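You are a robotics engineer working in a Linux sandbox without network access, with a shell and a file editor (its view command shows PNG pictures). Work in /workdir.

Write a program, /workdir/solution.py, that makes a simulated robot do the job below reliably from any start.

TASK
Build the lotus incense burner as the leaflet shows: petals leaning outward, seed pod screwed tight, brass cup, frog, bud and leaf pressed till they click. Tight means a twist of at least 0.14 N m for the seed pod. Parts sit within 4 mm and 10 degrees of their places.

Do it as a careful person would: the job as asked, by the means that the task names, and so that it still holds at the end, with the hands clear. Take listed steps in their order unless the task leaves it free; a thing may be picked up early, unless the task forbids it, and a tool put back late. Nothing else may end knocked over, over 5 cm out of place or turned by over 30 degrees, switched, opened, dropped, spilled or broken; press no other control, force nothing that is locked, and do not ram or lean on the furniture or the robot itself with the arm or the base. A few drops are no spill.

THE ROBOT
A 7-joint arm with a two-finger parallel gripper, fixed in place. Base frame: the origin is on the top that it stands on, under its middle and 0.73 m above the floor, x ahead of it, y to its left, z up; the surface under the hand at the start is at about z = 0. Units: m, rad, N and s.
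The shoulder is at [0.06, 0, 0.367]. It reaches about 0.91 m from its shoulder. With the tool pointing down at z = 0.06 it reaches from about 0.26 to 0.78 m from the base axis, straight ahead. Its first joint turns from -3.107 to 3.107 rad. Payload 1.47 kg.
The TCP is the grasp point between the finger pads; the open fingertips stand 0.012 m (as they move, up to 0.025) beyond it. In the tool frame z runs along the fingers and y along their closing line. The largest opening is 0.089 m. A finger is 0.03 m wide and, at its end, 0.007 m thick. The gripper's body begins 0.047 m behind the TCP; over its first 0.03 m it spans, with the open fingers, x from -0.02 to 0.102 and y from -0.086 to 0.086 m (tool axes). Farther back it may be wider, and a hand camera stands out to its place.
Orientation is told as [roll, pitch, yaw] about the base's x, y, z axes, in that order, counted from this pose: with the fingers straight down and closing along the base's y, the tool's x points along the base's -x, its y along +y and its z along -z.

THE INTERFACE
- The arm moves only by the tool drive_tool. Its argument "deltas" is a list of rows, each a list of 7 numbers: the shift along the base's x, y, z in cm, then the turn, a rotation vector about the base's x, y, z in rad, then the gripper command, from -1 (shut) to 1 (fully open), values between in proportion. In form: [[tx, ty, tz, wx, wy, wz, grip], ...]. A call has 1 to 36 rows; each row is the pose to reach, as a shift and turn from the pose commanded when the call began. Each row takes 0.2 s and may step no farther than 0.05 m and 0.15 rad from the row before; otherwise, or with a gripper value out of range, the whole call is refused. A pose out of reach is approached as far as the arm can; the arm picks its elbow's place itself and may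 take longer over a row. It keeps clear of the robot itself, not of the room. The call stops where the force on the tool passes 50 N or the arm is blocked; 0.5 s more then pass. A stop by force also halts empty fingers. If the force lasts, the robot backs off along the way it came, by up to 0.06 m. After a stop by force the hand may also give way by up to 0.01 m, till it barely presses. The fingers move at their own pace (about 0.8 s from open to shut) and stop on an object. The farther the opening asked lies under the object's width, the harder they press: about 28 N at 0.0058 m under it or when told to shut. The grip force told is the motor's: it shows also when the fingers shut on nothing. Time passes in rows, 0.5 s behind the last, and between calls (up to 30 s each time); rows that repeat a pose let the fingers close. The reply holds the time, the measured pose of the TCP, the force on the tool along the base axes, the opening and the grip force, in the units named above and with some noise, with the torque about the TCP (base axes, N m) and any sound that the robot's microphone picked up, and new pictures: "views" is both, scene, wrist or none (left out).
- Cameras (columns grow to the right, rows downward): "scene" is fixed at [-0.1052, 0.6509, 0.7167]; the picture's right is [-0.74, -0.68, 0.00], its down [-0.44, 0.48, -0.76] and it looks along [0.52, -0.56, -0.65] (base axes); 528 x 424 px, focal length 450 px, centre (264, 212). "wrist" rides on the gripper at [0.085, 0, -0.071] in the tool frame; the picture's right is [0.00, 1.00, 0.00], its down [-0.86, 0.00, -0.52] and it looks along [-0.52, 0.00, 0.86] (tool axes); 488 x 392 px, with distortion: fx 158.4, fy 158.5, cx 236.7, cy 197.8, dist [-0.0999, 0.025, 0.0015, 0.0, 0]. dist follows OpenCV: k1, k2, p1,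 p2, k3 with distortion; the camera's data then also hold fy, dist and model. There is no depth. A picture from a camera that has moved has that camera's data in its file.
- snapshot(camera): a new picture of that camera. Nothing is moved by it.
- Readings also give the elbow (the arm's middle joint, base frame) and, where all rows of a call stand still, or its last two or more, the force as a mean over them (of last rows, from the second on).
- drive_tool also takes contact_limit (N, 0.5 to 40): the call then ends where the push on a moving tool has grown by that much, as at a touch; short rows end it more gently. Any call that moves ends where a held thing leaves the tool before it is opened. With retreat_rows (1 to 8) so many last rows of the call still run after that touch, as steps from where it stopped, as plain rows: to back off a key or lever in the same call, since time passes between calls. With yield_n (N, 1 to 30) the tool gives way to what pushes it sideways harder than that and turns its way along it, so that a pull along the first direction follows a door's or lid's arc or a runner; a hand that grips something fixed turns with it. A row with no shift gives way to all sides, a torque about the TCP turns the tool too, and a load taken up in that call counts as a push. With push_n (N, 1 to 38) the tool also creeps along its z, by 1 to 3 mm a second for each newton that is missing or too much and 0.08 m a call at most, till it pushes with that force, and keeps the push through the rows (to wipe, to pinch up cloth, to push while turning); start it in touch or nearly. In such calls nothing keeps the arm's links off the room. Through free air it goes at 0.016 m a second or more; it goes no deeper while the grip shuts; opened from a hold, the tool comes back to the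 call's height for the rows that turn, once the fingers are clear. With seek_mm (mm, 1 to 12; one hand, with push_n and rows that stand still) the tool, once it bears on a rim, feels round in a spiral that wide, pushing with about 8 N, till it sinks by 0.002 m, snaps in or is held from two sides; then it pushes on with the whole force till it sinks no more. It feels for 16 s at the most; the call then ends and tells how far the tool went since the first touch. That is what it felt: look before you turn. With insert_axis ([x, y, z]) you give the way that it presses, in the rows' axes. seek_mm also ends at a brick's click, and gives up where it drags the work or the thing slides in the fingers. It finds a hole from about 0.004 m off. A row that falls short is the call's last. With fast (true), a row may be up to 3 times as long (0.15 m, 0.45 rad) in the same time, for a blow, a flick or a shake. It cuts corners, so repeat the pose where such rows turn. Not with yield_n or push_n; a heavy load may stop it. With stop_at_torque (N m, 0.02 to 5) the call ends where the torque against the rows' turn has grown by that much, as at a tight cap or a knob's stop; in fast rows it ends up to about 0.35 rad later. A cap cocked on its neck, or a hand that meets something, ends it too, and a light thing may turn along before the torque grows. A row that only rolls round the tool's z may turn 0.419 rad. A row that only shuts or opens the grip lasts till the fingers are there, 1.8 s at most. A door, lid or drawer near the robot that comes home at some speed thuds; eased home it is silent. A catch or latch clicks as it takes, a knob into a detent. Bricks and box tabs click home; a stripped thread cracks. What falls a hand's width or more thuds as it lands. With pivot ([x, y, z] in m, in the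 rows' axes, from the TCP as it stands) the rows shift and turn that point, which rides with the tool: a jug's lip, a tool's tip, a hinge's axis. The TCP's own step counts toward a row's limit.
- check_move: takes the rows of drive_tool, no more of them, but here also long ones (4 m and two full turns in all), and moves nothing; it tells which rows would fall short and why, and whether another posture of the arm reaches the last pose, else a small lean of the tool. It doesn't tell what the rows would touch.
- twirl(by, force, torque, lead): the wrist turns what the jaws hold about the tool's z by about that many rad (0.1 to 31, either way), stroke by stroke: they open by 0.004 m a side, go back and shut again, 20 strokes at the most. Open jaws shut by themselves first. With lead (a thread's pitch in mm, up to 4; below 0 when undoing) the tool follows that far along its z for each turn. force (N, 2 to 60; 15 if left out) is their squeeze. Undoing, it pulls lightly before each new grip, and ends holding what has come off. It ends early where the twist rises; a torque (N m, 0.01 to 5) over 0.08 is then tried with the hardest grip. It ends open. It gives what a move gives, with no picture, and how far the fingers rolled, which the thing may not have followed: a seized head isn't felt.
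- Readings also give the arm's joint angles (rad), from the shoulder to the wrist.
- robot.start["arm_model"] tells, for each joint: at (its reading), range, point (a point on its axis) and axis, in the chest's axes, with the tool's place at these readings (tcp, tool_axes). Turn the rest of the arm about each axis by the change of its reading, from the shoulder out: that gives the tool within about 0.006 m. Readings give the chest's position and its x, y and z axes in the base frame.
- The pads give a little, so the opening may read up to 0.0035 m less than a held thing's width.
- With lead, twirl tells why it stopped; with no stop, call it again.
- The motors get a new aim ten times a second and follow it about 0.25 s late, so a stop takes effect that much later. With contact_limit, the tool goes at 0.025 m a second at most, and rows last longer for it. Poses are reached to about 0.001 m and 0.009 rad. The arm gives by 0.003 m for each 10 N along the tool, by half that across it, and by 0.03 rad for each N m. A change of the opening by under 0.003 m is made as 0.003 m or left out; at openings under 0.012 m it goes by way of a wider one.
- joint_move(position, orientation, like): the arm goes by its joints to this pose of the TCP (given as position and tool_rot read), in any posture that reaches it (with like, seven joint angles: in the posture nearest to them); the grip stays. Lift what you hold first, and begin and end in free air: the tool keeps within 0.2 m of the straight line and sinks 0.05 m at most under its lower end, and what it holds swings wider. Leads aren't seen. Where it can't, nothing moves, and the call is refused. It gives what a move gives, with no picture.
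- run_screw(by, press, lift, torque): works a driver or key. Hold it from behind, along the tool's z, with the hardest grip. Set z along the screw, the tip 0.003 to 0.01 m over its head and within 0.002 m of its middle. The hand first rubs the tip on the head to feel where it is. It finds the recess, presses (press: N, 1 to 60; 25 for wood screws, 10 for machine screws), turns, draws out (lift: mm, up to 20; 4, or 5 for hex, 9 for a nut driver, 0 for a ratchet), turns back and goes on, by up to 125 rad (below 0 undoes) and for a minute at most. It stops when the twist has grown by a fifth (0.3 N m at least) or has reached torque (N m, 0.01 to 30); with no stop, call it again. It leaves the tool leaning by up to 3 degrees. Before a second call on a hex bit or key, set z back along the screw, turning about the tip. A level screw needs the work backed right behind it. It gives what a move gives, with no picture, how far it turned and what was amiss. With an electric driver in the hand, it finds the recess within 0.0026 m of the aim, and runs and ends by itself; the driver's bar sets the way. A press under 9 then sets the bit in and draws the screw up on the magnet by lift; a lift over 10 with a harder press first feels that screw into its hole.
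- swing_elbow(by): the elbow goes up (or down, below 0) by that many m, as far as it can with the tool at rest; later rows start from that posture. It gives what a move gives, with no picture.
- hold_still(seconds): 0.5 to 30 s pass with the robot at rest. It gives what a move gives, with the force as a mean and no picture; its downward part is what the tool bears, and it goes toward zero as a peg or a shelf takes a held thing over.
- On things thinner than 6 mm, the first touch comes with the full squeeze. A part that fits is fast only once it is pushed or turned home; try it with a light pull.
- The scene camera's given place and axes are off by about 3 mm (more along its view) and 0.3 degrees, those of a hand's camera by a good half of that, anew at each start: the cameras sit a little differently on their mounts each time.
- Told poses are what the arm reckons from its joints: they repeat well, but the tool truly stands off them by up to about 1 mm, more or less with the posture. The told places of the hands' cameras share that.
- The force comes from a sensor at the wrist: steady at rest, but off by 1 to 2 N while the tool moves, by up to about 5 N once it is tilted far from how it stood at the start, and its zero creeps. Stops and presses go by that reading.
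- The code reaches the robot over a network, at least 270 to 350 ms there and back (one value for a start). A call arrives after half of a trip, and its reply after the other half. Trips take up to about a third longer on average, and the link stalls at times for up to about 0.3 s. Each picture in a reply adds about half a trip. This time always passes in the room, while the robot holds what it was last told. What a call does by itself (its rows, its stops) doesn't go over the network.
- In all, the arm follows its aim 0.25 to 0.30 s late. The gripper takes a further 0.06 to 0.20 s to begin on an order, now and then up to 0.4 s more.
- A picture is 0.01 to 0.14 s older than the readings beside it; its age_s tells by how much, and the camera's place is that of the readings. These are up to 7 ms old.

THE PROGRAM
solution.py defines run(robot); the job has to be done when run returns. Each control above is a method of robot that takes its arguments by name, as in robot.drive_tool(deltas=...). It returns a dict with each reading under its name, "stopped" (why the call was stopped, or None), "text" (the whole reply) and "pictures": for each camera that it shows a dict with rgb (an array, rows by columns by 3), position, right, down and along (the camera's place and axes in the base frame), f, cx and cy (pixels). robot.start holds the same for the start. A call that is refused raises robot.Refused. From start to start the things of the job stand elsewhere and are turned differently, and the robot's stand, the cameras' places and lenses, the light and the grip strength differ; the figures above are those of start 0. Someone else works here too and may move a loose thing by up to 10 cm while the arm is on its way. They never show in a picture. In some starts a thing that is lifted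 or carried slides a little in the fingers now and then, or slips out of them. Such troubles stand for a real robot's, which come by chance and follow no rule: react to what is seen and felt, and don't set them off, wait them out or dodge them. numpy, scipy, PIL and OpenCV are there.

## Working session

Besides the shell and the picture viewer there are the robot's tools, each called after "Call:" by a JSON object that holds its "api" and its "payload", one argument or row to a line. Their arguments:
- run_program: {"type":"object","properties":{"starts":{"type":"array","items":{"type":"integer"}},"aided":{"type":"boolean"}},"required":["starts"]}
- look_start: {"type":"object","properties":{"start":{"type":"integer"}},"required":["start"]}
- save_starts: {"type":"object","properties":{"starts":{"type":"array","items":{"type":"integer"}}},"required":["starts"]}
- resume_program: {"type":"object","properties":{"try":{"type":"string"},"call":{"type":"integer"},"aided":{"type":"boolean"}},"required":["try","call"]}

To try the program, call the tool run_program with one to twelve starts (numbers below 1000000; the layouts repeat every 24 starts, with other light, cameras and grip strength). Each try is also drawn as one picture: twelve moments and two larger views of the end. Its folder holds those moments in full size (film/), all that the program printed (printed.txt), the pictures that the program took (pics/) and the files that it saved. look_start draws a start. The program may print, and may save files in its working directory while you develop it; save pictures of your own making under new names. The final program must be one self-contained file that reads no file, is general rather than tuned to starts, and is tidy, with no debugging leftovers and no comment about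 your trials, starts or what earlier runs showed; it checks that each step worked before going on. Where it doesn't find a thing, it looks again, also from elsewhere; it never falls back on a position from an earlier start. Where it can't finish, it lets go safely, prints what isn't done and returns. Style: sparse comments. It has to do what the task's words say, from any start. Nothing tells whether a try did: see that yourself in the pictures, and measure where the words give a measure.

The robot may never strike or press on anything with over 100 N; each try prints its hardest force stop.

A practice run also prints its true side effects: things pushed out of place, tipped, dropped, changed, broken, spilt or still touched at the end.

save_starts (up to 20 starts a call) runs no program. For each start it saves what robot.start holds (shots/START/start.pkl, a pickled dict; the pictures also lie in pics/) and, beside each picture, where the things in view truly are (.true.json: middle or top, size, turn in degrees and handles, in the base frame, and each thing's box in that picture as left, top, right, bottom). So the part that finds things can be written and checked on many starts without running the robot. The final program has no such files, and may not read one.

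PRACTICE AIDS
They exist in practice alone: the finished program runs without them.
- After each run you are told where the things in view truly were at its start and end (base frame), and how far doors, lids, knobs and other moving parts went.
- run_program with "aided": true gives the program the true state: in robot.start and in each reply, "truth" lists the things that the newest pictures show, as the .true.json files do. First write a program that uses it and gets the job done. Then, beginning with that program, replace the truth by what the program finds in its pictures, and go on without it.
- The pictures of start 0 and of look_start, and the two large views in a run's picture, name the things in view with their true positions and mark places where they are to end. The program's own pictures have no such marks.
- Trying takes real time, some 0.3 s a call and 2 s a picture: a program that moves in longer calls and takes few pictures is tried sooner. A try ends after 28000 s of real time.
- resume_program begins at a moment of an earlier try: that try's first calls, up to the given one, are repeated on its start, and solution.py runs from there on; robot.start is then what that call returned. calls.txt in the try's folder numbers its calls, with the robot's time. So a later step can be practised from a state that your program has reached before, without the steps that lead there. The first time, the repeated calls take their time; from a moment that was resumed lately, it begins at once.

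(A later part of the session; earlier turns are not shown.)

```bash
cd /workdir && cat src/70_plan.py
```

```text
# ---------------------------------------------------------------- choosing grips

TIPPING, DROP = 75 * DEG, 12 * MM


def lead_in(T):
    """The poses by way of which the hand comes to T: raised, then drawn back."""
    back = T @ shift(0, 0, -0.04)
    return shift(0.045 * UP) @ back, back


def squared_up(kind, T, across=None):
    """A round part's pose, spun so that its y lies level, or along that line."""
    if not kind.round or (across is None and abs(T[2, 2]) > 0.97):
        return T
    return T @ yawed(heading(T[:3, :3].T @ (np.cross(UP, T[:3, 2]) if across is None else across)) - np.pi / 2)


def levelled(kind, T):
    """A rolled petal's pose as level fingers meet it, with the hold as low as the lower edge."""
    (hold, width), across = kind.holds[0], T[:3, 1]
    turn = unit(np.cross(across, across * LEVEL)) * abs(np.arcsin(across[2]))
    return shift(-width / 2 * abs(across[2]) * UP) @ about(put(T, hold), turn) @ T


class Grips:
    """All ways to hold a kind of part: turns of the hand about the hold, each with a choice of spots on the pads."""

    def __init__(self, kind, hold, width):
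        self.kind, self.hold, self.width = kind, hold, width
        by_tab = hold[2] < 0
        spins = np.arange(0, 360, 20) * DEG if kind.spins else np.array([0.0])
        leans = (np.arange(0, 181, 7.5) if kind.spins else np.arange(-120, 121, 6) + 180 * by_tab) * DEG
        spin, self.lean, side = lattice(spins, leans, (0, np.pi)).T
        self.turns = shift(self.hold) @ yawed(spin) @ pitched(self.lean) @ yawed(side) @ frame(TOOL_DOWN, (0, 0, 0))
        self.spins = len(spins) if kind.round else 1
        across, depth = lattice((0, 8, -8) if kind.round else (0, 4, -4, 7, -7, 10, -10, 11, -11),
                                (2.5, 3.2, 4, 5, 6, 8, 11, 14) if kind.spins or by_tab else (4, 5, 6, 8, 11, 14)).T
        self.offsets = np.c_[across * MM, 0 * across, depth * MM - fingertip(self.width)]
        self.cost = 0.012 * np.maximum(9 - depth, 0) ** 2 + 0.003 * np.abs(across)
        self.cost += (0.15 if kind.spins else 0.05) * np.maximum(np.abs(across) - 6, 0)
        self.turn_cost = (1.0 if kind.spins else 0.3) * np.abs(self.lean - np.pi * by_tab)
        if not kind.spins and not by_tab:
            eye = unit(put(self.turns, [CAMERA[:3, 3] - (0, 0, 0.015)])[:, 0] - kind.hold)
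            self.turn_cost += np.exp(-(np.arccos(eye @ unit(kind.shape.meshes[0][-1, 0])) / (22 * DEG)) ** 2)
        self.landmarks = [hold, (hold + kind.shape.meshes[0][-1, 0]) / 2, hold * (0.5, 1, 0.5)]
        self.wide = min(self.width + 9 * MM, WIDEST)
        self.taking, self.leaving = HandField(self.width, self.wide), HandField(self.width, self.width + 3 * MM)
        points, opened = kind.shape.points, HandField(self.wide, self.wide)
        side = np.abs(points[:, 1]) if not kind.spins else norm(points[:, :2], axis=1)
        wider = points[side > width / 2 + 1.5 * MM]
        own = [np.minimum(opened.room(put(T, points), self.offsets), self.taking.room(put(T, wider), self.offsets))
               for T in inv(self.turns[:2 * len(leans)])]
        self.fits = np.tile(np.array(own) > 2.5 * MM, (len(spins), 1))

    def only(self, in_tool):
        """The one grip in which a part is held."""
        one = copy(self)
        one.turns = yawed(np.arange(self.spins) * 20 * DEG) @ inv(squared_up(self.kind, in_tool, np.eye(3)[1]))
        one.lean = np.maximum(np.pi - tilt_of(one.turns) - 10 * DEG, 0)
        one.offsets, one.cost, one.turn_cost = np.zeros((1, 3)), np.zeros(1), np.zeros(self.spins)
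        one.fits = np.ones((self.spins, 1), bool)
        return one

    def within(self, lean):
        """Which turns lean no farther than that, and let the camera see the foot of a stem past its head."""
        count = len(self.turns) // self.spins
        good = np.abs(self.lean[:count]) <= lean + 1e-6
        if self.kind in (BUD, LEAF):
            head, width = self.kind.holds[0]
            eyes = put(self.turns[:count], [CAMERA[:3, 3] + self.offsets.mean(0)])[:, 0]
            good &= norm(eyes * LEVEL, axis=1) * head[2] > (width / 2 + 6 * MM) * eyes[:, 2]
        return good[:, None]

    def costs(self, T, space, near, field, allowed):
        """For the part at T the cost of each allowed grip, infinite where it can't be had, and the arm's postures."""
        poses, allowed = T @ self.turns, allowed & self.fits
        costs, postures = np.full(self.fits.shape, np.inf), np.zeros((len(poses), 7))
        i = np.flatnonzero(allowed.any(1) & (poses[:, 2, 2] < -0.2))
        if len(i):
            room, floor = space.hand_room(poses[i], self.offsets, field)
            free = allowed[i] & (room > 0.9 * MM) & (floor > -0.5 * MM)
            cost = 150 * np.maximum(6 * MM - room, 0) + 700 * np.maximum(2 * MM - room, 0)
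            costs[i] = np.where(free, cost + 100 * np.maximum(3 * MM - floor, 0), np.inf)
            i = i[free.any(1)]
        if len(i):
            poses = poses[i] @ pose(at=self.offsets[(costs[i] + self.cost).argmin(1)])
            postures[i], cost = space.approaches(poses, near)
            cost += self.turn_cost[i] / 2 + sum(0.6 * space.hides(point, poses) for point in put(T, self.landmarks))
            if field is self.leaving:
                cost += 50 * np.maximum(0.57 - unit(put(poses, [CAMERA[:3, 3]])[:, 0] - T[:3, 3])[:, 2], 0) ** 2
            costs[i] += cost[:, None]
        return costs, postures


class Options:
    """The grips that can be had on a part at one pose; a round part's spin is left free."""

    def __init__(self, grips, T, space, near, field, allowed=True):
        self.grips, self.T = grips, squared_up(grips.kind, T)
        allowed = np.broadcast_to(allowed, (len(grips.turns) // grips.spins, len(grips.offsets)))
        costs, self.postures = grips.costs(self.T, space, near, field, np.tile(allowed, (grips.spins, 1)))
        costs = costs.reshape(-1, *allowed.shape)
        self.costs, self.turn = costs.min(0), costs.argmin(0) * len(allowed) + np.arange(len(allowed))[:, None]
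        self.open = np.isfinite(self.costs)

    def reach(self, grip):
        """The tool's pose in that grip, and the arm's posture on the way there."""
        turn = self.turn[grip]
        return self.T @ self.grips.turns[turn] @ shift(self.grips.offsets[grip[1]]), self.postures[turn]


class Plan:
    """A grip that takes a part to a site, from where it is or else from the hand."""

    def __init__(self, take, leave, site, extra):
        costs = leave.costs + leave.grips.cost + (take.costs if take else 0)
        grip = np.unravel_index(costs.argmin(), costs.shape)
        self.cost, self.site, self.grips = costs.min() + extra, site, leave.grips
        self.take, self.leave = take and take.reach(grip), leave.reach(grip)


def cheapest(plans):
    return min(plans, key=lambda plan: plan.cost)


class Planner:
    """Finds the next move of a part toward the dish: straight there, into a rack for a new grip, or to a free spot."""

    def __init__(self, clutter, step, part, near):
        self.world, self.space, self.step, self.part, self.near = clutter.world, clutter.space(part), step, part, near
        self.kind, self.grips = part.kind, step.grips[0]
        self.ends = self.endings(self.grips)
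        self.stands = self.tab_grips = None

    def taking(self, grips, T, allowed=True):
        return Options(grips, T, self.space, self.near, grips.taking, allowed)

    def leaving(self, grips, T, allowed=True):
        return Options(grips, T, self.space, self.near, grips.leaving, allowed)

    def endings(self, grips):
        """The grips that can be had at each empty seat; there are none where another part has fallen on it."""
        points = thinned(self.kind.shape.points, 4 * MM)
        others = [put(part.T, points) for part in self.world.loose(self.kind) if part is not self.part]
        others = cKDTree(np.vstack([-UP, *others]))
        allowed = grips.within(self.step.lean)
        return [self.leaving(grips, site.T, allowed & (others.query(put(site.T, points))[0].min() > 5 * MM))
                for site in self.step.sites]

    def direct(self, take, ends):
        """The best move into the dish, where the hardest seats come first."""
        return cheapest(Plan(take, end, site, -1.3 * min(best.costs.min(), 5))
                        for end, best, site in zip(ends, self.ends, self.step.sites))

    def is_free(self, T):
        points = put(T, thinned(self.kind.shape.points, 5 * MM))
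        points = points[points[:, 2] > self.world.ground(points) + 8 * MM]
        return self.space.others.query(points)[0].min() > 7 * MM

    def holders(self):
        """The free slots or holes of the racks that take the part, each with the cost of going on from there."""
        if self.stands is None:
            others = [put(T, shape.points) for shape, T in self.world.covers(self.part)]
            ending, self.stands = np.any([end.open for end in self.ends], 0), []
            for site in self.world.slots(self.kind):
                is_covered = any(norm((points - site.T[:3, 3]) * LEVEL, axis=1).min() < 0.011 for points in others)
                if self.is_free(site.T) and not is_covered:
                    onward = self.direct(self.taking(self.grips, site.T, ending), self.ends).cost
                    if np.isfinite(onward):
                        stand = self.leaving(self.grips, site.T, self.grips.within(np.pi))
                        self.stands.append((site, stand, onward + (7 if self.kind.spins else 1.5)))
        return self.stands

    def short_way(self, take):
        """The best move to the dish or a rack."""
        return cheapest([self.direct(take, self.ends)]
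                        + [Plan(take, stand, site, onward) for site, stand, onward in self.holders()])

    def room(self, places, above):
        """The level distance of the places from all that rises over that height."""
        things = np.vstack([self.space.rough, self.space.fine])
        return cKDTree(things[(things[:, 2] > above) & (things[:, 2] < 0.12)] * LEVEL).query(places * LEVEL)[0]

    def spots(self, count):
        """Roomy flat places between the things of the job."""
        world, size = self.world, self.kind.shape.size
        side = np.arange(-0.5, 0.5, 0.015)
        places = lattice(side, side, [0]) + world.dish.T[:3, 3] * LEVEL
        places = places[(world.outside(places) < -0.02) & (norm(places - world.dish.T[:3, 3], axis=1) > 0.14)]
        places[:, 2] = world.ground(places)
        ring = places[:, None] + polar(np.arange(12) * np.pi / 6, size + 0.012)
        places = places[(world.ground(ring) == places[:, 2:]).all(1) & world.in_reach(places)]
        room = np.where(places[:, 2] > 0, self.room(places, RACK_TOP + MM), self.room(places, 2 * MM))
        merit = np.minimum(room, 0.1) - 0.3 * np.abs(norm(places - world.chain.foot, axis=1) - 0.42)
        chosen = []
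        for i in np.argsort(-merit):
            if room[i] > size + 0.01 and all(norm(places[i] - other) > 0.07 for other in chosen):
                chosen.append(places[i])
        return chosen[:count]

    def turnings(self, spot):
        """The grips on a petal's tab in which it can be stood on its tip, leaning so that it falls onto its back."""
        if self.tab_grips is None:
            leaning = self.kind.resting(self.kind.lies[0] + TIPPING, DROP)
            poses = shift(spot) @ yawed(np.arange(0, 360, 40) * DEG) @ leaning
            self.tab_grips = np.any([self.leaving(self.step.grips[1], T).costs < 6 for T in poses], 0)
        return self.tab_grips

    def onward(self, at, tilt):
        """The cost of going on from a pose of rest."""
        T = at @ self.kind.resting(tilt)
        takes = [self.taking(grips, T) for grips in self.step.grips]
        longer = min(take.costs.min() for take in takes) + 12 + 4 * abs(tilt)
        if tilt < 0 and not self.kind.spins:
            longer = 17 + np.where(self.turnings(at[:3, 3]), takes[1].costs, 15).min()
        return min(self.short_way(takes[0]).cost, longer)

    def restings(self, grips, take):
        """Plans that set the part down elsewhere; a petal may also be left to tip over onto its back."""
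        kind, found = self.kind, []
        ways = [[(tilt, tilt, 1.5 * MM)] for tilt in kind.lies]
        if not kind.spins:
            ways[0] += [(tilt * DEG, kind.lies[0], 1.5 * MM) for tilt in (40, 95, 20, 110, 8)]
            ways[0] += [(kind.lies[0] + TIPPING, kind.lies[0], DROP)]
        for spot in self.spots(4) if take is None or take.open.any() else []:
            for way in ways:
                for turn in np.arange(0, 1 if kind.round and abs(np.sin(way[0][0])) < 0.1 else 360, 40) * DEG:
                    at = shift(spot) @ yawed(turn)
                    for left, rest, height in way:
                        site = Site(None, at @ kind.resting(left, height), 0)
                        plan = Plan(take, self.leaving(grips, site.T, take.open if take else True), site, left != rest)
                        if np.isfinite(plan.cost):
                            plan.cost += 2 + self.onward(at, rest)
                            found.append(plan)
                            break
            if any(plan.cost < 9 for plan in found):
                break
        return found

    def plan(self):
        """The best next move for the part from where it is."""
        T = self.part.T
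        takes = [self.taking(self.grips, T)]
        if not self.kind.spins and 0.1 < abs(T[2, 1]) < 0.4:
            takes.append(self.taking(self.grips, levelled(self.kind, T)))
        best = self.direct(takes[0], self.ends)
        for take, enough in zip(takes, (2, 7)):
            if best.cost > enough and take.open.any():
                best = cheapest([best, self.short_way(take)])
        for take in takes + [self.taking(grips, T) for grips in self.step.grips[1:] if best.cost > 7]:
            if best.cost > 7:
                best = cheapest([best, *self.restings(take.grips, take)])
        return best if np.isfinite(best.cost) else None

    def replan(self, grips, in_tool, is_hopeless):
        """The best next move for the part as it is held; from a hopeless grip it is only set down."""
        grips = grips.only(in_tool)
        if is_hopeless:
            return min(self.restings(grips, None), key=lambda plan: plan.cost, default=None)
        best = self.direct(None, self.endings(grips))
        if best.cost > 1:
            best = cheapest([best] + [Plan(None, self.leaving(grips, site.T, grips.within(np.pi)), site, onward)
                                      for site, _, onward in self.holders()])
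        if best.cost > 7:
            best = cheapest([best, *self.restings(grips, None)])
        return best if np.isfinite(best.cost) else None

    def openness(self):
        """The part's points, level shifts of it by way and length, and how well each brings it into the open."""
        world, heart, foot = self.world, self.part.heart, self.world.chain.foot
        points = put(self.part.T, thinned(self.kind.shape.points, 4 * MM))
        shifts = polar(np.arange(0, 360, 7.5)[:, None] * DEG, np.arange(0, 0.121, 0.006))
        room = self.room(points + shifts[..., None, :], world.ground(points).min() + 6 * MM)
        touching = (room < 3 * MM).mean(-1)
        merit = np.minimum(room.min(-1), 0.03) + 0.3 * np.minimum(self.room(heart + shifts, 0.05), 0.08)
        merit -= 0.1 * norm(shifts, axis=-1) + 0.05 * np.abs(norm(heart + shifts - foot, axis=-1) - 0.42)
        merit += world.random.normal(0, 1.5 * MM * (self.part.troubles - 1), (len(shifts), 1))
        barred = (touching > touching[:, :1] + 0.02) | (world.outside(heart + shifts, True) > 0.02)
        merit[np.logical_or.accumulate(barred, axis=1)] = -1
        return points, shifts, merit

    def shove(self):
        """How the shut fingers can push a hemmed-in part along the top: tool pose, posture and shift."""
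        (points, shifts, merit), heart = self.openness(), self.part.heart
        floor, merit, shifts = self.world.ground(points).min(), merit[:, 6:], shifts[:, 6:]
        for i in np.argsort(-merit.max(1))[:(merit.max(1) > -1).sum()]:
            way = shifts[i, merit[i].argmax()]
            line = shift(heart * LEVEL + floor * UP) @ yawed(heading(way))
            along, across, _ = put(inv(line), points).T
            starts = put(line, lattice([along[np.abs(across) < 0.022].min() - 0.013], (0, 6 * MM, -6 * MM), [2 * MM]))
            starts = starts[(self.room(starts, floor + 6 * MM) > 9 * MM) & (self.world.ground(starts) == floor)]
            reach = len(starts) and self.reach_down(starts, 0, 40, [way + 6 * MM * unit(way)], 7 * MM,
                                                    heading(way) + np.multiply((90, -90), DEG))
            if reach:
                return reach
        return None

    def drag(self):
        """How the shut fingers can draw a hemmed-in part into the open: tool pose, posture and shift."""
        (points, shifts, merit), heart = self.openness(), self.part.heart
        touch = heart * LEVEL + points[norm((points - heart) * LEVEL, axis=1) < 0.012, 2].max() * UP
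        merit -= 0.02 * np.abs(unit(shifts[:, -1:]) @ self.part.T[:3, 1]) * (not self.kind.spins)
        shifts, merit, pulls = shifts[:, 3:].reshape(-1, 3), merit[:, 3:].ravel(), []
        for pull in shifts[np.argsort(-merit)[:(merit > -1).sum()]]:
            if len(pulls) < 16 and all(norm(pull - other) > 0.018 for other in pulls):
                pulls.append(pull)
        grips = self.step.grips[-1 if tilt_of(self.part.T) > 100 * DEG else 0]
        pulls.sort(key=lambda pull: np.clip(self.taking(grips, shift(pull) @ self.part.T).costs.min(), 2, 9) // 2)
        return self.reach_down([touch], 0, 50, pulls, 0.013)

    def elbow_room(self):
        """A short shift and a small clockwise turn of the dish that take its peg away from the robot's column."""
        world, turns = self.world, np.array([0, -8, -15]) * DEG
        centre = world.dish.T[:3, 3] * LEVEL
        pegs = put(world.dish.T @ yawed(turns), [np.multiply((*PEG, 0), MM)]) * LEVEL - world.chain.foot
        ways = heading(pegs[0, 0]) + np.arange(-45, 46, 15)[:, None] * DEG
        shifts = polar(ways, np.arange(0, 0.041, 0.004)).reshape(-1, 3)
        things = np.vstack([self.space.rough, self.space.fine]) * LEVEL
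        room = cKDTree(things[norm(things - centre, axis=1) > 0.122]).query(centre + shifts)[0]
        merit = np.minimum(norm(pegs + shifts, axis=-1), 0.195) - 0.3 * norm(shifts, axis=1) + 0.025 * turns[:, None]
        turn, i = np.unravel_index(np.where(room >= min(room[0], 0.13), merit, -1).argmax(), merit.shape)
        return shifts[i], turns[turn]

    def reach_down(self, points, opening, lean, onwards, edge=0.0, yaws=np.arange(0, 360, 15) * DEG):
        """The handiest tool pose with the fingertips at one of the points, and its posture.

        Leaning fingertips get there with a spot that is by edge nearer to their lower edge. With the two comes the
        first of the onward shifts for which the hand has room.
        """
        turns = (yawed(yaws)[:, None] @ pitched(np.arange(-lean, lean + 1, 10) * DEG)).reshape(-1, 4, 4)
        poses = (pose(at=np.array(points))[:, None] @ turns @ frame(TOOL_DOWN, (0, 0, 0))).reshape(-1, 4, 4)
        slope, field = poses[:, 2, 0].round(3), HandField(opening, opening)
        poses = poses @ pose(at=np.outer(np.sign(slope), (edge, 0, 0)) - fingertip(opening) * UP)
        poses[:, 2, 3] += (0.015 - edge) * np.abs(slope) * (edge > 0)
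        postures, costs = self.space.approaches(poses, self.near)
        costs += 8 * (np.pi - tilt_of(poses)) + 0.2 * (np.arange(len(poses)) >= len(turns))
        for onward in onwards:
            i, room = np.flatnonzero(np.isfinite(costs)), np.full(len(poses), np.inf)
            for share in (0, 1, 0.5, 0.25, 0.75)[:3 if norm(onward) < 0.04 else 5]:
                if len(i):
                    rooms = self.space.hand_room(shift(share * onward) @ poses[i], np.zeros((1, 3)), field)
                    room[i] = np.minimum(room[i], np.minimum(rooms[0], rooms[1] + 2 * MM)[:, 0])
                    i = i[room[i] > 2 * MM]
                    if share == 0:
                        costs[np.setdiff1d(np.arange(len(costs)), i)] = np.inf
            if len(i):
                best = i[np.argmin(costs[i] + 200 * np.maximum(0.01 - room[i], 0))]
                return poses[best], postures[best], onward
        return None
```

```bash
cd /workdir && cat src/90_run.py
```

```text
# ---------------------------------------------------------------- the job

TWIST = 0.19
# Kind, seats in the dish, depth of the fit, greatest lean of the hand, what makes it fast.
STEPS = ((POD, [shift(0, 0, 41 * MM)], 14, 10, Worker.screw),
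         (CUP, [shift(0, 0, 76.5 * MM)], 6.3, 25, Worker.press),
         (PINK_PETAL, PINK_SEATS, 13, 70, None),
         (WHITE_PETAL, WHITE_SEATS, 13, 70, None),
         (FROG, [shift(np.multiply((*PEG, 12), MM)) @ yawed(178 * DEG)], 8, 33, Worker.press),
         (BUD, [shift(np.multiply((*PINK_SOCKET, 10.5), MM))], 14.5, 45, Worker.press),
         (LEAF, [shift(np.multiply((*GREEN_SOCKET, 10.5), MM))], 14.5, 45, Worker.press),
         (CONE, [shift(0, 0, 88 * MM)], 7.5, 33, None))


def is_sunk(T, firmly):
    return T[2, 3] < (5 if firmly else 3) * MM


class Step:
    """One step of the leaflet; sites are the seats that are still empty, clicks those heard before it."""

    def __init__(self, dish, clicks, kind, seats, depth, lean, fasten):
        self.kind, self.clicks, self.lean, self.fasten = kind, clicks, lean * DEG, fasten
        self.sites = [Site(dish, seat, depth * MM) for seat in seats]
        self.patience, self.has_searched, self.grips = 20 + 8 * len(seats), False, []
        self.loose = {POD: 7, CUP: 4.6, FROG: 4.5, BUD: 8, LEAF: 8}.get(kind, 3.5) * MM

    def is_in(self, T, firmly):
        """Whether a held part, at that pose against its site after a light or firm push, may be let go."""
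        return T[2, 3] < (self.loose if firmly or self.kind is POD else 2.8 * MM)

    def site_at(self, T):
        """The empty site at which a part in that pose sits, or is ready to be made fast."""
        for site in self.sites:
            off = inv(site.T) @ T
            if (norm(off[:2, 3]) < 2.5 * MM and -3 * MM < off[2, 3] < self.loose + bool(self.fasten) * MM
                    and tilt_of(off) < (18 if self.fasten else 8) * DEG
                    and (self.kind.round or abs(heading(off[:3, 0])) < (6.5 if self.fasten else 9) * DEG)):
                return site
        return None


class Job(Worker):
    def choose(self, step):
        """The handiest part for the step."""
        world = self.world
        if len(world.loose(step.kind)) < (1 if step.has_searched else len(step.sites)):
            try:
                self.scout.search_for(step.kind)
            except Setback:
                step.has_searched, step.patience = True, step.patience - 6
                raise

        def rank(part):
            is_in_way = norm((part.heart - world.dish.T[:3, 3]) * LEVEL) < 0.12
            return (not step.site_at(part.T), part.troubles - 2 * is_in_way, part.merit < 0.6, tilt_of(part.T) > 0.2,
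                    -part.merit)
        return min(world.loose(step.kind), key=rank)

    def take(self, step):
        """Picks up a part and returns the plan for it, unless it has to be freed first or is at its site already."""
        part, other, self.disturbed = self.choose(step), self.disturbed, None
        if other is not part and other in self.world.loose():
            self.scout.inspect(other)
            return None
        part.troubles += 1
        views = self.scout.inspect(part)
        planner, site = Planner(self.scout.clutter, step, part, self.hand.q), step.site_at(part.T)
        if site and (part.troubles % 4 or step.kind is POD):
            if step.fasten and self.hand.clicks == step.clicks:
                step.fasten(self, planner, views)
            return self.tick(step, part, site)
        plan = planner.plan()
        if plan is None or plan.cost > 9:
            if any(other.troubles < part.troubles for other in self.world.loose(step.kind)):
                return None
            if (plan is None or part.troubles % 4 == 0) and tilt_of(part.T) > 0.2 and self.free(planner, views):
                return None
        if plan is None:
            if part.merit < 0.6 and part.troubles > 1:
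                self.world.parts.remove(part)
            raise Setback(f'no grip on the {part.kind.name}')
        self.tool = plan.take[0]
        self.pick(part, plan, views)
        is_as_planned = norm(np.cross(self.held.in_tool[:3, 1], (0, 1, 0))) < 0.1 or part.kind.spins
        return plan if is_as_planned and not self.is_loosely_held() else None

    def free(self, planner, views):
        """Moves a hemmed-in part toward the open, if there is a way; every third time a drag comes first."""
        means = [(planner.shove, self.shove), (planner.drag, self.drag)]
        for find, move in means[::1 if planner.part.troubles % 3 else -1]:
            reach = find()
            if reach:
                self.tool = reach[0]
                move(planner.part, views, *reach)
                return True
        return False

    def tick(self, step, part, site):
        part.site, part.left_at, part.T = site, None, site.T
        step.sites.remove(site)

    def advance(self, step):
        """Takes one part one move on toward the dish."""
        world, scout, self.tool = self.world, self.scout, None
        if self.held:
            self.see_held(scout.picture())
            held, planner = self.held, Planner(scout.clutter, step, self.held.part, self.hand.q)
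            plan = planner.replan(held.grips, held.in_tool, held.failures > 1 or self.is_loosely_held())
            if plan is None:
                return self.put_aside(step)
        else:
            plan = self.take(step)
            if plan is None:
                return
        held, part, site, self.tool = self.held, self.held.part, plan.site, plan.leave[0]
        self.bring(site, *plan.leave)
        if site.fixture is None:
            part.troubles -= 1
            return self.lay_down(self.steer(site.T))
        final = site.fixture is world.dish
        self.insert(site, step.is_in if final else is_sunk)
        part.T = part.T if final and step.fasten else site.T
        part.left_at, part.troubles = site, 0 if final else part.troubles - 1
        view = self.let_go((4.5 if final else 8) * MM)
        if not final:
            part.site = site
        elif not step.fasten:
            scout.see_fixture(site.fixture, [view], True)
            seen = scout.measure(part, site, [view], part)
            if seen.support > 0.65 and held.support > 0.5 and step.site_at(seen.T) is site:
                self.tick(step, part, site)

    def put_aside(self, step):
        """Sets the held part down on a free spot, whichever way up it is."""
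        hand, held, scout = self.hand, self.held, self.scout
        space = scout.clutter.space(held.part)
        spots = Planner(scout.clutter, step, held.part, hand.q).spots(3)
        if not spots:
            raise Setback('no free spot')
        turns = yawed(np.arange(0, 360, 30) * DEG) @ frame(TOOL_DOWN, (0, 0, 0))
        T = (pose(at=spots)[:, None] @ turns).reshape(-1, 4, 4)
        T = shift((max(hand.load[:, 2].max(), fingertip(hand.width)) + 0.08) * UP) @ T
        q, cost = space.postures(T, hand.q)
        hand.travel(T[cost.argmin()], q[cost.argmin()], space)
        self.lay_down(shift(-0.08 * UP) @ hand.aim)

    def recover(self):
        """Gets the hand clear, and looks for a part that has slipped out."""
        hand, held = self.hand, self.held
        hand.aim = hand.at
        if self.has_slipped():
            place, self.held, hand.load = put(hand.at @ held.in_tool, held.part.kind.heart), None, np.zeros((0, 3))
            self.world.parts.remove(held.part)
            hand.move(shift(0.05 * UP) @ hand.aim @ shift(0, 0, -0.02), 0.04)
            return self.scout.search_for(held.part.kind, place)
        self.world.snags += [] if self.tool is None else [self.tool]
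        if hand.at[2, 3] < 0.2:
            hand.move(hand.aim @ shift(0, 0, 0 if held else -0.03), 0.03)
            hand.move(shift(0.06 * UP) @ hand.aim, 0.03)

    def finish(self, step):
        step.grips = [Grips(step.kind, *hold) for hold in step.kind.holds if step.sites]
        while step.sites:
            step.patience -= 1
            if step.patience < 0:
                if self.held:
                    with suppress(Setback):
                        self.put_aside(step)
                raise Setback(f'the {step.kind.name} and the steps after it')
            try:
                self.advance(step)
            except Setback as setback:
                print(f'{step.kind.name}: {setback}')
                with suppress(Setback):
                    self.recover()
        step.grips = []

    def review(self, steps):
        """Looks the dish over; a part that merely stands in its seat, and is not seen there, is to be done again."""
        world, scout = self.world, self.scout
        views = scout.look_round(world.dish.T[:3, 3] + 0.06 * UP, scout.clutter.space())
        if len(views) < 2 or scout.see_fixture(world.dish, views, True) < 0.35:
            return
        for step in steps:
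            for part in [p for p in world.parts if p.kind is step.kind and world.is_built_in(p) and not step.fasten]:
                seen = scout.measure(part, part.site, views, part)
                if seen.support < 0.45 and seen.visible > 15:
                    step.sites.append(part.site)
                    part.site, step.patience = None, max(step.patience, 15)
                    scout.update(part, views)

    def build(self):
        self.scout.survey()
        steps = []
        for row in STEPS:
            steps.append(Step(self.world.dish, self.hand.clicks, *row))
            self.finish(steps[-1])
            if not steps[-1].fasten:
                self.review(steps)
                for step in steps:
                    self.finish(step)
        self.hand.move(shift(0.06 * UP) @ self.hand.aim)


def run(robot):
    try:
        Job(robot).build()
    except Setback as setback:
        print(f'Not done: {setback}.')
```

```bash
cd /workdir && cat src/80_skills.py
```

```text
# ---------------------------------------------------------------- handling

class Held:
    """A part in the fingers, with its pose as the camera and as the tool have it, and as it was first seen."""

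    def __init__(self, part, grips, in_camera, in_tool):
        self.part, self.grips, self.in_camera, self.in_tool = part, grips, in_camera, in_tool
        self.first = self.visible = self.planned = None
        self.failures, self.support = 0, 1.0


class Misfit:
    """Guesses at the error (x, y, z, yaw) in a held part's measured pose against a site, weighed by where it stalls."""

    def __init__(self, kind, site, eye, random):
        count, self.depth, self.random, self.is_keyed = 3000, site.depth, random, not kind.spins
        ray = np.r_[unit(-put(inv(site.T), eye)), 0]
        deviations = (0.7 * MM, 0.5 * MM, 0.5 * MM, 0.035) if self.is_keyed else (0.45 * MM, 0.45 * MM, 0.5 * MM, 0)
        self.errors = random.standard_t(3, (count, 4)) * deviations
        self.errors += random.standard_t(3, (count, 1)) * ray * (1.6 if kind in (BUD, LEAF, FROG) else 0.9) * MM
        self.weights, self.play = np.ones(count), MM if kind in (BUD, LEAF) else 0

    def overlap(self, place):
        return np.maximum(np.abs(place - self.errors)[..., :2].max(-1) - self.play, 0)

    def chance(self, place):
        """For each guess, how likely the part is to go in from that place."""
        return np.exp(-(self.overlap(place) / MM) ** 2 - ((place - self.errors)[..., 3] / 0.04) ** 2)

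    def likeliest(self):
        """Where to aim the part, as a shift and turn from its seat."""
        places = self.errors[self.random.choice(len(self.errors), 100, p=self.weights / self.weights.sum())]
        limits = np.array([4 * MM, 4 * MM, 0, 0.1])
        places = np.vstack([np.zeros(4), np.clip(places, -limits, limits)])
        x, y, _, yaw = places[(self.chance(places[:, None]) @ self.weights).argmax()]
        return shift(x, y, 0) @ yawed(yaw)

    def stalled(self, off, foot):
        """Takes in a stall at that measured pose; a chamfer lets a near miss sink in a little."""
        place = np.r_[put(off, foot)[:2], 0, rotvec(off)[2] * self.is_keyed]
        sunk = np.interp(self.overlap(place), (0.6 * MM, (2.2 if self.is_keyed else 1.6) * MM), (3 * MM, 0))
        miss = self.depth - off[2, 3] + self.errors[:, 2] - sunk
        self.weights *= (np.exp(-(miss / (1.1 * MM)) ** 2) + 0.1) * (1 - 0.95 * self.chance(place))


class Worker:
    def __init__(self, robot):
        self.robot, self.hand = robot, Hand(robot)
        self.scout = Scout(self.hand)
        self.world, self.held, self.tool, self.disturbed = self.scout.world, None, None, None

    def confirm(self, part, hold, views, in_sight=True):
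        """Checks in the last of the views that the part is still there; tells how far its hold has shifted."""
        before = part.T
        doubt = spread(before, 1.5 * MM, 1 * MM, *((0.01, 0.004) if part.is_slotted else (0.04, 0.06)))
        seen = self.world.refine(part.kind, before, doubt, views[-1:], (4, 3, 2), part)
        if seen.merit > 0.35 or seen.support > 0.45:
            part.T = self.world.refine(part.kind, before, doubt, views, (3, 2, 1.5), part).T
        elif in_sight:
            raise Setback(f'the {part.kind.name} has moved')
        return shift(put(part.T, hold) - put(before, hold))

    def go(self, goal, speed, limit=5.0, **options):
        """A move on which nothing is to be touched."""
        reply = self.hand.move(goal, speed, contact_limit=limit, **options)
        self.check_grip()
        if gap(self.hand.at, goal)[0] > 3 * MM:
            raise Setback('the hand met something' if reply['stopped'] else 'the arm fell short')
        return reply

    def has_slipped(self):
        return self.held and self.hand.width < max(self.hand.opening + 1.5 * MM, 3.5 * MM)

    def is_loosely_held(self):
        return self.hand.width < self.held.grips.width - 5 * MM

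    def check_grip(self):
        if self.has_slipped():
            raise Setback(f'the {self.held.part.kind.name} slipped out')

    def approach(self, part, hold, views, T, posture, opening):
        """Takes the hand to just before T, watching the part on the way; returns T as the part then lies."""
        hand, scout = self.hand, self.scout
        (raised, back), self.disturbed = lead_in(T), part
        hand.travel(raised, posture, scout.clutter.space())
        if not hand.can_move(back, T):
            raise Setback('the grip is out of reach')
        hand.grip(opening)
        views.append(scout.picture())
        T = self.confirm(part, hold, views) @ T
        views.append(scout.picture(self.go(lead_in(T)[1], 0.025, views='wrist')))
        return self.confirm(part, hold, views) @ T

    def pick(self, part, plan, views):
        hand, scout, grips = self.hand, self.scout, plan.grips
        self.come_down(self.approach(part, grips.hold, views, *plan.take, grips.wide), grips)
        views.append(scout.picture())
        self.confirm(part, grips.hold, views, False)
        held, free = Held(part, grips, inv(views[-1].T) @ part.T, inv(hand.at) @ part.T), hand.force[2]
        hand.grip(max(grips.width - 12 * MM, 0))
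        if abs(hand.width - grips.width + 0.7 * MM) > 3 * MM:
            width = hand.width
            self.let_go(grips.wide - width)
            raise Setback(f'the fingers closed to {width / MM:.0f} mm, not on the {part.kind.name}')
        self.held, hand.load = held, put(held.in_tool, thinned(part.kind.shape.hull, 12 * MM))
        self.draw_out(part, free)
        part.left_at = self.disturbed = None
        self.see_held(scout.picture(hand.move(shift(0.04 * UP) @ hand.aim, 0.05, views='wrist')))

    def draw_out(self, part, free):
        """Lifts the part, a stem set upright first; if it binds and takes the rack along, it is put back and rocked."""
        hand, kind = self.hand, part.kind
        start, axis = hand.aim, part.T[:3, 2] if part.is_slotted else UP
        foot = put(part.T, kind.stem * (0.5 if kind.spins else -0.5) * UP)
        if kind in (BUD, LEAF) and tilt_of(part.T) < 0.25:
            start = about(foot, np.cross(part.T[:3, 2], UP)) @ start
        for attempt in range(6):
            rocked = about(foot, polar(2.4 * attempt, min(attempt, 1) * (0.05 if kind.spins else 0.02))) @ start
            if max(gap(hand.aim, rocked)) > 0.002:
                hand.move(rocked, 0.01, contact_limit=8)
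            self.go(shift(0.022 * axis) @ hand.aim, 0.025, 15)
            if hand.force[2] > free - 1.5:
                return
            hand.move(rocked, 0.02, contact_limit=10)
        self.let_go(8 * MM)
        raise Setback(f'the {kind.name} sticks')

    def come_down(self, T, grips):
        """Goes to the grip; fingertips that have to get near the ground feel for it first."""
        hand = self.hand
        corners = put(T, grips.taking.corners)
        floor = (corners[:, 2] - self.world.ground(corners)).min()
        self.go(shift(max(3.5 * MM - floor, 0) * UP) @ T, 0.02, 3)
        if floor < 2.5 * MM:
            stopped = hand.move(shift(-(floor + 4 * MM) * UP) @ T, 0.004, contact_limit=2)['stopped']
            growth = (fingertip(grips.width) - fingertip(hand.width)) * -T[2, 2]
            hand.move(shift((max(floor, 0.2 * MM) + growth) * UP) @ hand.at if stopped else T)

    def bear_down(self, free, force):
        """The shift that brings the downward push, which was none at that reading, nearer to the force."""
        borne = self.hand.reply.get('mean force', self.hand.force)[2] - free
        return shift(np.clip((borne - force) / 14, -0.5, 0.4) * MM * UP)

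    def shove(self, part, views, T, posture, way):
        """Pushes a lying part along with the shut fingertips just over the top."""
        hand = self.hand
        T = self.approach(part, part.kind.heart, views, T, posture, 0)
        self.go(shift(2 * MM * UP) @ T, 0.02, 3)
        stopped = hand.move(shift(-6 * MM * UP) @ T, 0.004, contact_limit=2)['stopped']
        hand.move(shift(1.5 * MM * UP) @ hand.at if stopped else T)
        hand.move(shift(way) @ hand.aim, 0.02, contact_limit=3)
        part.T = shift((hand.at - T)[:3, 3] * LEVEL - 6 * MM * unit(way)) @ part.T
        hand.move(shift(0.015 * UP - 4 * MM * unit(way)) @ hand.aim, 0.02)
        hand.move(lead_in(hand.aim)[0], 0.05)

    def drag(self, part, views, T, posture, pull):
        """Draws a lying part along the top under the shut fingertips."""
        hand = self.hand
        T = self.approach(part, part.kind.heart, views, T, posture, 0)
        self.go(shift(6 * MM * UP) @ T, 0.02, 3)
        free, count, force = hand.force[2], int(norm(pull) / 0.012) + 1, min(6 + part.troubles, 13)
        if hand.move(shift(-0.012 * UP) @ T, 0.005, contact_limit=3)['stopped']:
            for _ in range(count + 12):
                rest = (T[:3, 3] + pull - hand.aim[:3, 3]) * LEVEL
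                if norm(rest) > 3 * MM:
                    step = rest * min(0.012 / norm(rest), 1) * (hand.force[2] - free > 1.5)
                    hand.move(shift(step) @ self.bear_down(free, force) @ hand.aim, 0.02, contact_limit=18)
            part.T = shift((hand.at - T)[:3, 3] * LEVEL) @ part.T
        hand.move(shift(0.015 * UP) @ hand.aim, 0.02)
        hand.move(lead_in(hand.aim)[0], 0.05)

    def see_held(self, view):
        """Measures the held part, which may have slid or swung between the pads."""
        self.check_grip()
        held, part, hand = self.held, self.held.part, self.hand
        T, axes, fresh = view.T @ held.in_camera, hand.at[:3, :3], held.first is None
        hold = put(T, held.grips.hold)

        def measure(guess, slide, turn, reaches):
            own = np.kron(np.eye(2), guess[:3, :3].T @ axes)
            own[:3] += np.cross(held.grips.hold, np.eye(3)).T @ own[3:]
            doubt = own @ np.diag(np.square(np.r_[np.multiply(slide, MM), turn])) @ own.T
            return self.world.refine(part.kind, guess, doubt, [view], reaches, part)

        def worth(other):
            change = 12 * norm(put(other.T, held.grips.hold) - hold) + 0.2 * gap(other.T, T)[1] * (not part.kind.round)
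            change += 0.3 * norm(other.T[:3, 2] - T[:3, 2]) * part.kind.round
            return other.support * min(other.visible / seen.visible, 1) - change

        if not fresh:
            seen = measure(T, (0.3, 0.2, 0.4), (0.008, 0.025, 0.008), (3, 2, 1.5))
        elif part.kind.spins:
            seen = measure(T, (0.4, 1.5, 0.4), (0.04, 0.025, 0.04), (5, 3, 2, 1.5))
        else:
            skew = 0.015 if abs(T[2, 1]) < 0.1 else 0.05
            seen = measure(T, (1, 1.5, 1), (skew, 0.06, skew), (5, 3, 2, 1.5))
        clear = seen.visible > (8 if fresh else 0.4 * held.visible)
        if clear and seen.support < 0.7:
            slides = np.vstack([np.outer((0, -7, -3.5, 3.5), UP), lattice((-4, 4), [0], (-3, 4)) @ axes.T]) * MM
            guesses = [shift(slide) @ about(hold, swing * axes[:, 1]) @ T
                       for slide in slides for swing in (0, -0.3, 0.3)]
            (aside, skew), wide = (1.5, 0.05) if fresh else (0.4, 0.02), (5, 4, 3, 2)
            tries = [measure(guess, (1.5, aside, 1.5), (skew, 0.12, skew), wide) for guess in guesses]
            if not fresh:
                tries.append(measure(view.T @ held.first, (0.3, 0.2, 0.4), (0.008, 0.025, 0.008), (3, 2, 1.5)))
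            elif not part.kind.spins:
                squared = about(hold, np.cross(T[:3, 1], axes[:, 1]) * (T[:3, 1] @ axes[:, 1])) @ T
                tries += [measure(shift(drop * UP) @ squared, (2, 1.5, 2), (0.08, 0.1, 0.08), wide)
                          for drop in (-3 * MM, 0, 3 * MM)]
            best = max(tries, key=worth)
            if worth(best) > worth(seen) + 0.13 and best.support > 0.55:
                seen = best
        trusted, held.support = clear and seen.support > 0.45, seen.support
        part.T = seen.T if trusted else T
        held.in_tool = inv(hand.at) @ part.T
        hand.load = put(held.in_tool, thinned(part.kind.shape.hull, 12 * MM))
        if trusted and (fresh or drift(part.kind.shape, T, part.T, view) > 0.7):
            held.in_camera = inv(view.T) @ part.T
            held.first, held.visible = (held.in_camera, seen.visible) if fresh else (held.first, held.visible)

    def observe(self, site, reply=None, wide=False):
        """Measures held part and fixture in one picture; returns the part's pose against its seat."""
        held, view = self.held, self.scout.picture(reply)
        self.see_held(view)
        if site.fixture and self.scout.see_fixture(site.fixture, [view], wide) < 0.35 and wide:
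            self.scout.find_again(site.fixture)
            raise Setback('the dish or rack is not where it was')
        off = norm(put(held.in_tool, [(0, 0, 0), held.grips.hold]) - held.planned, axis=1)
        is_cone = held.part.kind is CONE
        limits = (4 * MM, 3.5 * MM) if is_cone else (9 * MM + 0.1 * norm(held.grips.hold), 5 * MM)
        if site.fixture and ((off > limits).any() or self.is_loosely_held()):
            # A cone that missed the cup would be lost among the petals, so it is gripped anew.
            held.failures += 2 * is_cone
            raise Setback(f'the {held.part.kind.name} slid in the fingers')
        return inv(site.T) @ held.part.T

    def steer(self, goal):
        """The tool pose that takes the held part to the goal; a round part keeps its spin."""
        part = self.held.part
        if part.kind.round:
            goal = goal @ yawed(rotvec(inv(goal) @ part.T)[2])
        return goal @ inv(part.T) @ self.hand.aim

    def bring(self, site, tool, posture):
        """Carries the held part to just over the site."""
        hand, held = self.hand, self.held
        held.planned = put(inv(tool) @ site.T, [(0, 0, 0), held.grips.hold])
        hand.travel(shift(0.08 * UP) @ tool, posture, self.scout.clutter.space(held.part))
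        self.observe(site, wide=True)
        if not hand.can_move(self.steer(site.T)):
            raise Setback('the place is out of reach')
        for height, speed in ((0.022, 0.025), (0.004, 0.02))[:2 if site.fixture else 1]:
            self.observe(site, self.go(self.steer(shift((site.depth + height) * UP) @ site.T), speed, views='wrist'))

    def push(self, site, far, force, stir=False):
        """Pushes the held part toward its seat up to that force, perhaps stirring it; returns its pose there."""
        hand = self.hand
        goal = shift(-(far + 0.45 * MM * force) * site.T[:3, 2]) @ hand.aim
        path = hand.line(goal, 0.002 if stir else 0.005)
        if stir:
            path = [shift(polar(1.2 * k, 0.7 * MM)) @ about(site.T[:3, 3], 0.025 * np.sin(0.75 * k) * UP) @ T
                    for k, T in enumerate(path)]
        return self.observe(site, hand.drive(path + [goal], contact_limit=force, views='wrist'))

    def insert(self, site, is_in):
        """Lowers the held part into the opening, learning from each stall where that may be."""
        hand, kind, axis = self.hand, self.held.part.kind, site.T[:3, 2]
        misfit = Misfit(kind, site, put(hand.at, CAMERA[:3, 3]), self.world.random)
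        foot, pushes = (0 * UP, ((5, 0.3 * MM), (9, 1.5 * MM))) if kind.spins else (-TAB * UP, ((5, 0.3 * MM),))

        def is_centred():
            return norm(put(off, foot)[:2]) < (2.2 if kind is CONE else 3.5) * MM

        top = site.depth
        for attempt in range(7 if kind is CONE else 12):
            if self.held.support < (0.6 if attempt > 3 else 0.4) and not kind.spins:
                break
            hand.move(self.steer(site.T @ shift((site.depth + 2.5 * MM) * UP) @ misfit.likeliest()), 0.02)
            off = self.push(site, site.depth + 3 * MM, 3)
            misfit.stalled(off, foot)
            top = np.clip(off[2, 3], top, site.depth + 1.5 * MM)
            for force, entered in pushes:
                while 1.5 * MM < off[2, 3] < top - entered and is_centred():
                    height = off[2, 3]
                    off = self.push(site, min(height + 1 * MM, 0.05 / force), force, force > 5)
                    if off[2, 3] > height - 0.7 * MM:
                        break
                if is_centred() and is_in(off, force == pushes[-1][0]):
                    return
            lift = shift(max(site.depth + 3 * MM - off[2, 3], 2 * MM) * axis)
            self.observe(site, hand.move(lift @ hand.aim, 0.02, contact_limit=12, views='wrist'))
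        self.held.failures += 2 if self.held.support < 0.6 or kind is CONE else 1
        raise Setback(f'the {kind.name} does not go in')

    def reach_down(self, planner, views, point, opening, lean):
        """Takes the fingertips to just before a point of the planner's part; returns the tool pose there."""
        reach = planner.reach_down(put(planner.part.T, [point]), opening, lean, [-8 * MM * UP])
        if reach is None:
            raise Setback(f'no way down to the {planner.kind.name}')
        self.tool = reach[0]
        return self.approach(planner.part, point, views, *reach[:2], opening)

    def screw(self, planner, views):
        """Turns the pod tight on its stud, and by it sets the dish out a little if it stands too near to work on."""
        hand = self.hand
        T = self.reach_down(planner, views, 24 * MM * UP, planner.grips.wide, 0)
        self.go(shift((self.world.dish.T - T)[:3, 3] * LEVEL) @ T, 0.02, 3)
        try:
            for _ in range(5):
                reply = hand.call(self.robot.twirl, by=9, force=20, torque=TWIST, lead=2)
                hand.aim, hand.opening = hand.at, hand.width
                if 'torque asked for' in reply['text']:
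                    break
            tight, (room, turn) = self.is_tight(planner.grips.width), planner.elbow_room()
            if tight and (norm(room) > 6 * MM or turn):
                start, dish = hand.at, self.world.dish
                hand.move(shift(0.012 * UP) @ hand.aim, 0.01)
                goal = shift(room) @ about(dish.T[:3, 3], turn * UP) @ hand.aim
                hand.move(goal, 0.015, contact_limit=12)
                hand.move(shift(-0.012 * UP) @ hand.aim, 0.004, contact_limit=12)
                turn = rotvec(hand.at @ inv(start))[2]
                dish.T = shift((hand.at - start)[:3, 3] * LEVEL) @ dish.T @ yawed(turn)
        finally:
            self.let_go(9 * MM)
        self.scout.find_again(self.world.dish)
        if not tight:
            raise Setback('the seed pod does not come tight')

    def is_tight(self, width):
        """Turns the pod on in small steps till the twist is plain, bearing down so that the dish stays put."""
        hand, twists = self.hand, [0.0]
        free = hand.force[2]
        hand.grip(width - 12 * MM)
        for _ in range(24):
            twists.append(hand.drive([self.bear_down(free, 9) @ hand.aim @ yawed(0.012)] * 4)['torque'][2])
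            if min(twists[-2:]) > 1.2 * TWIST:
                return True
        return False

    def press(self, planner, views):
        """Presses a part with the shut fingertips till it clicks."""
        hand, part = self.hand, planner.part
        points = part.kind.shape.points
        top = points[norm(points * LEVEL, axis=1) < 0.01, 2].max() * UP
        T = self.reach_down(planner, views, top, 0, 30 * (part.kind is not CUP))
        self.go(shift((5 * MM + 0.015 * np.sin(np.pi - tilt_of(T))) * UP) @ T, 0.02, 3)
        hand.move(shift(-0.01 * UP) @ T, 0.005, contact_limit=3)
        leaning = part.T[:3, :3] @ top * LEVEL
        if norm(leaning) > 3 * MM:
            hand.move(shift(-leaning - 1 * MM * UP) @ hand.aim, 0.008, contact_limit=10)
        for force in (14, 26, 40):
            if hand.clicks == planner.step.clicks:
                hand.move(shift(-(8 + 0.4 * force) * MM * UP) @ hand.aim, 0.005, contact_limit=force)
        hand.move(shift(0.015 * UP) @ hand.aim, 0.02)
        hand.move(lead_in(hand.aim)[0], 0.05)
        if hand.clicks == planner.step.clicks:
            if part.kind is CUP and part.troubles > 1:
                part.T, part.left_at = part.T @ CUP_REVERSED, None
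            raise Setback(f'the {part.kind.name} does not click')

    def let_go(self, spare):
        """Opens the fingers and draws back; returns the view from there."""
        hand = self.hand
        self.held, hand.load = None, np.zeros((0, 3))
        hand.grip(min(max(hand.opening, hand.width + spare), WIDEST))
        hand.move(hand.aim @ shift(0, 0, -0.03), 0.025)
        return self.scout.picture(hand.move(shift(0.04 * UP) @ hand.aim @ shift(0, 0, -0.02), views='wrist'))

    def lay_down(self, goal):
        hand, held = self.hand, self.held
        hand.move(shift(6 * MM * UP) @ goal, 0.02, contact_limit=3)
        hand.move(shift(-4 * MM * UP) @ goal, 0.005, contact_limit=2.5)
        held.part.T, self.disturbed = hand.at @ held.in_tool, held.part
        self.let_go(8 * MM)
```

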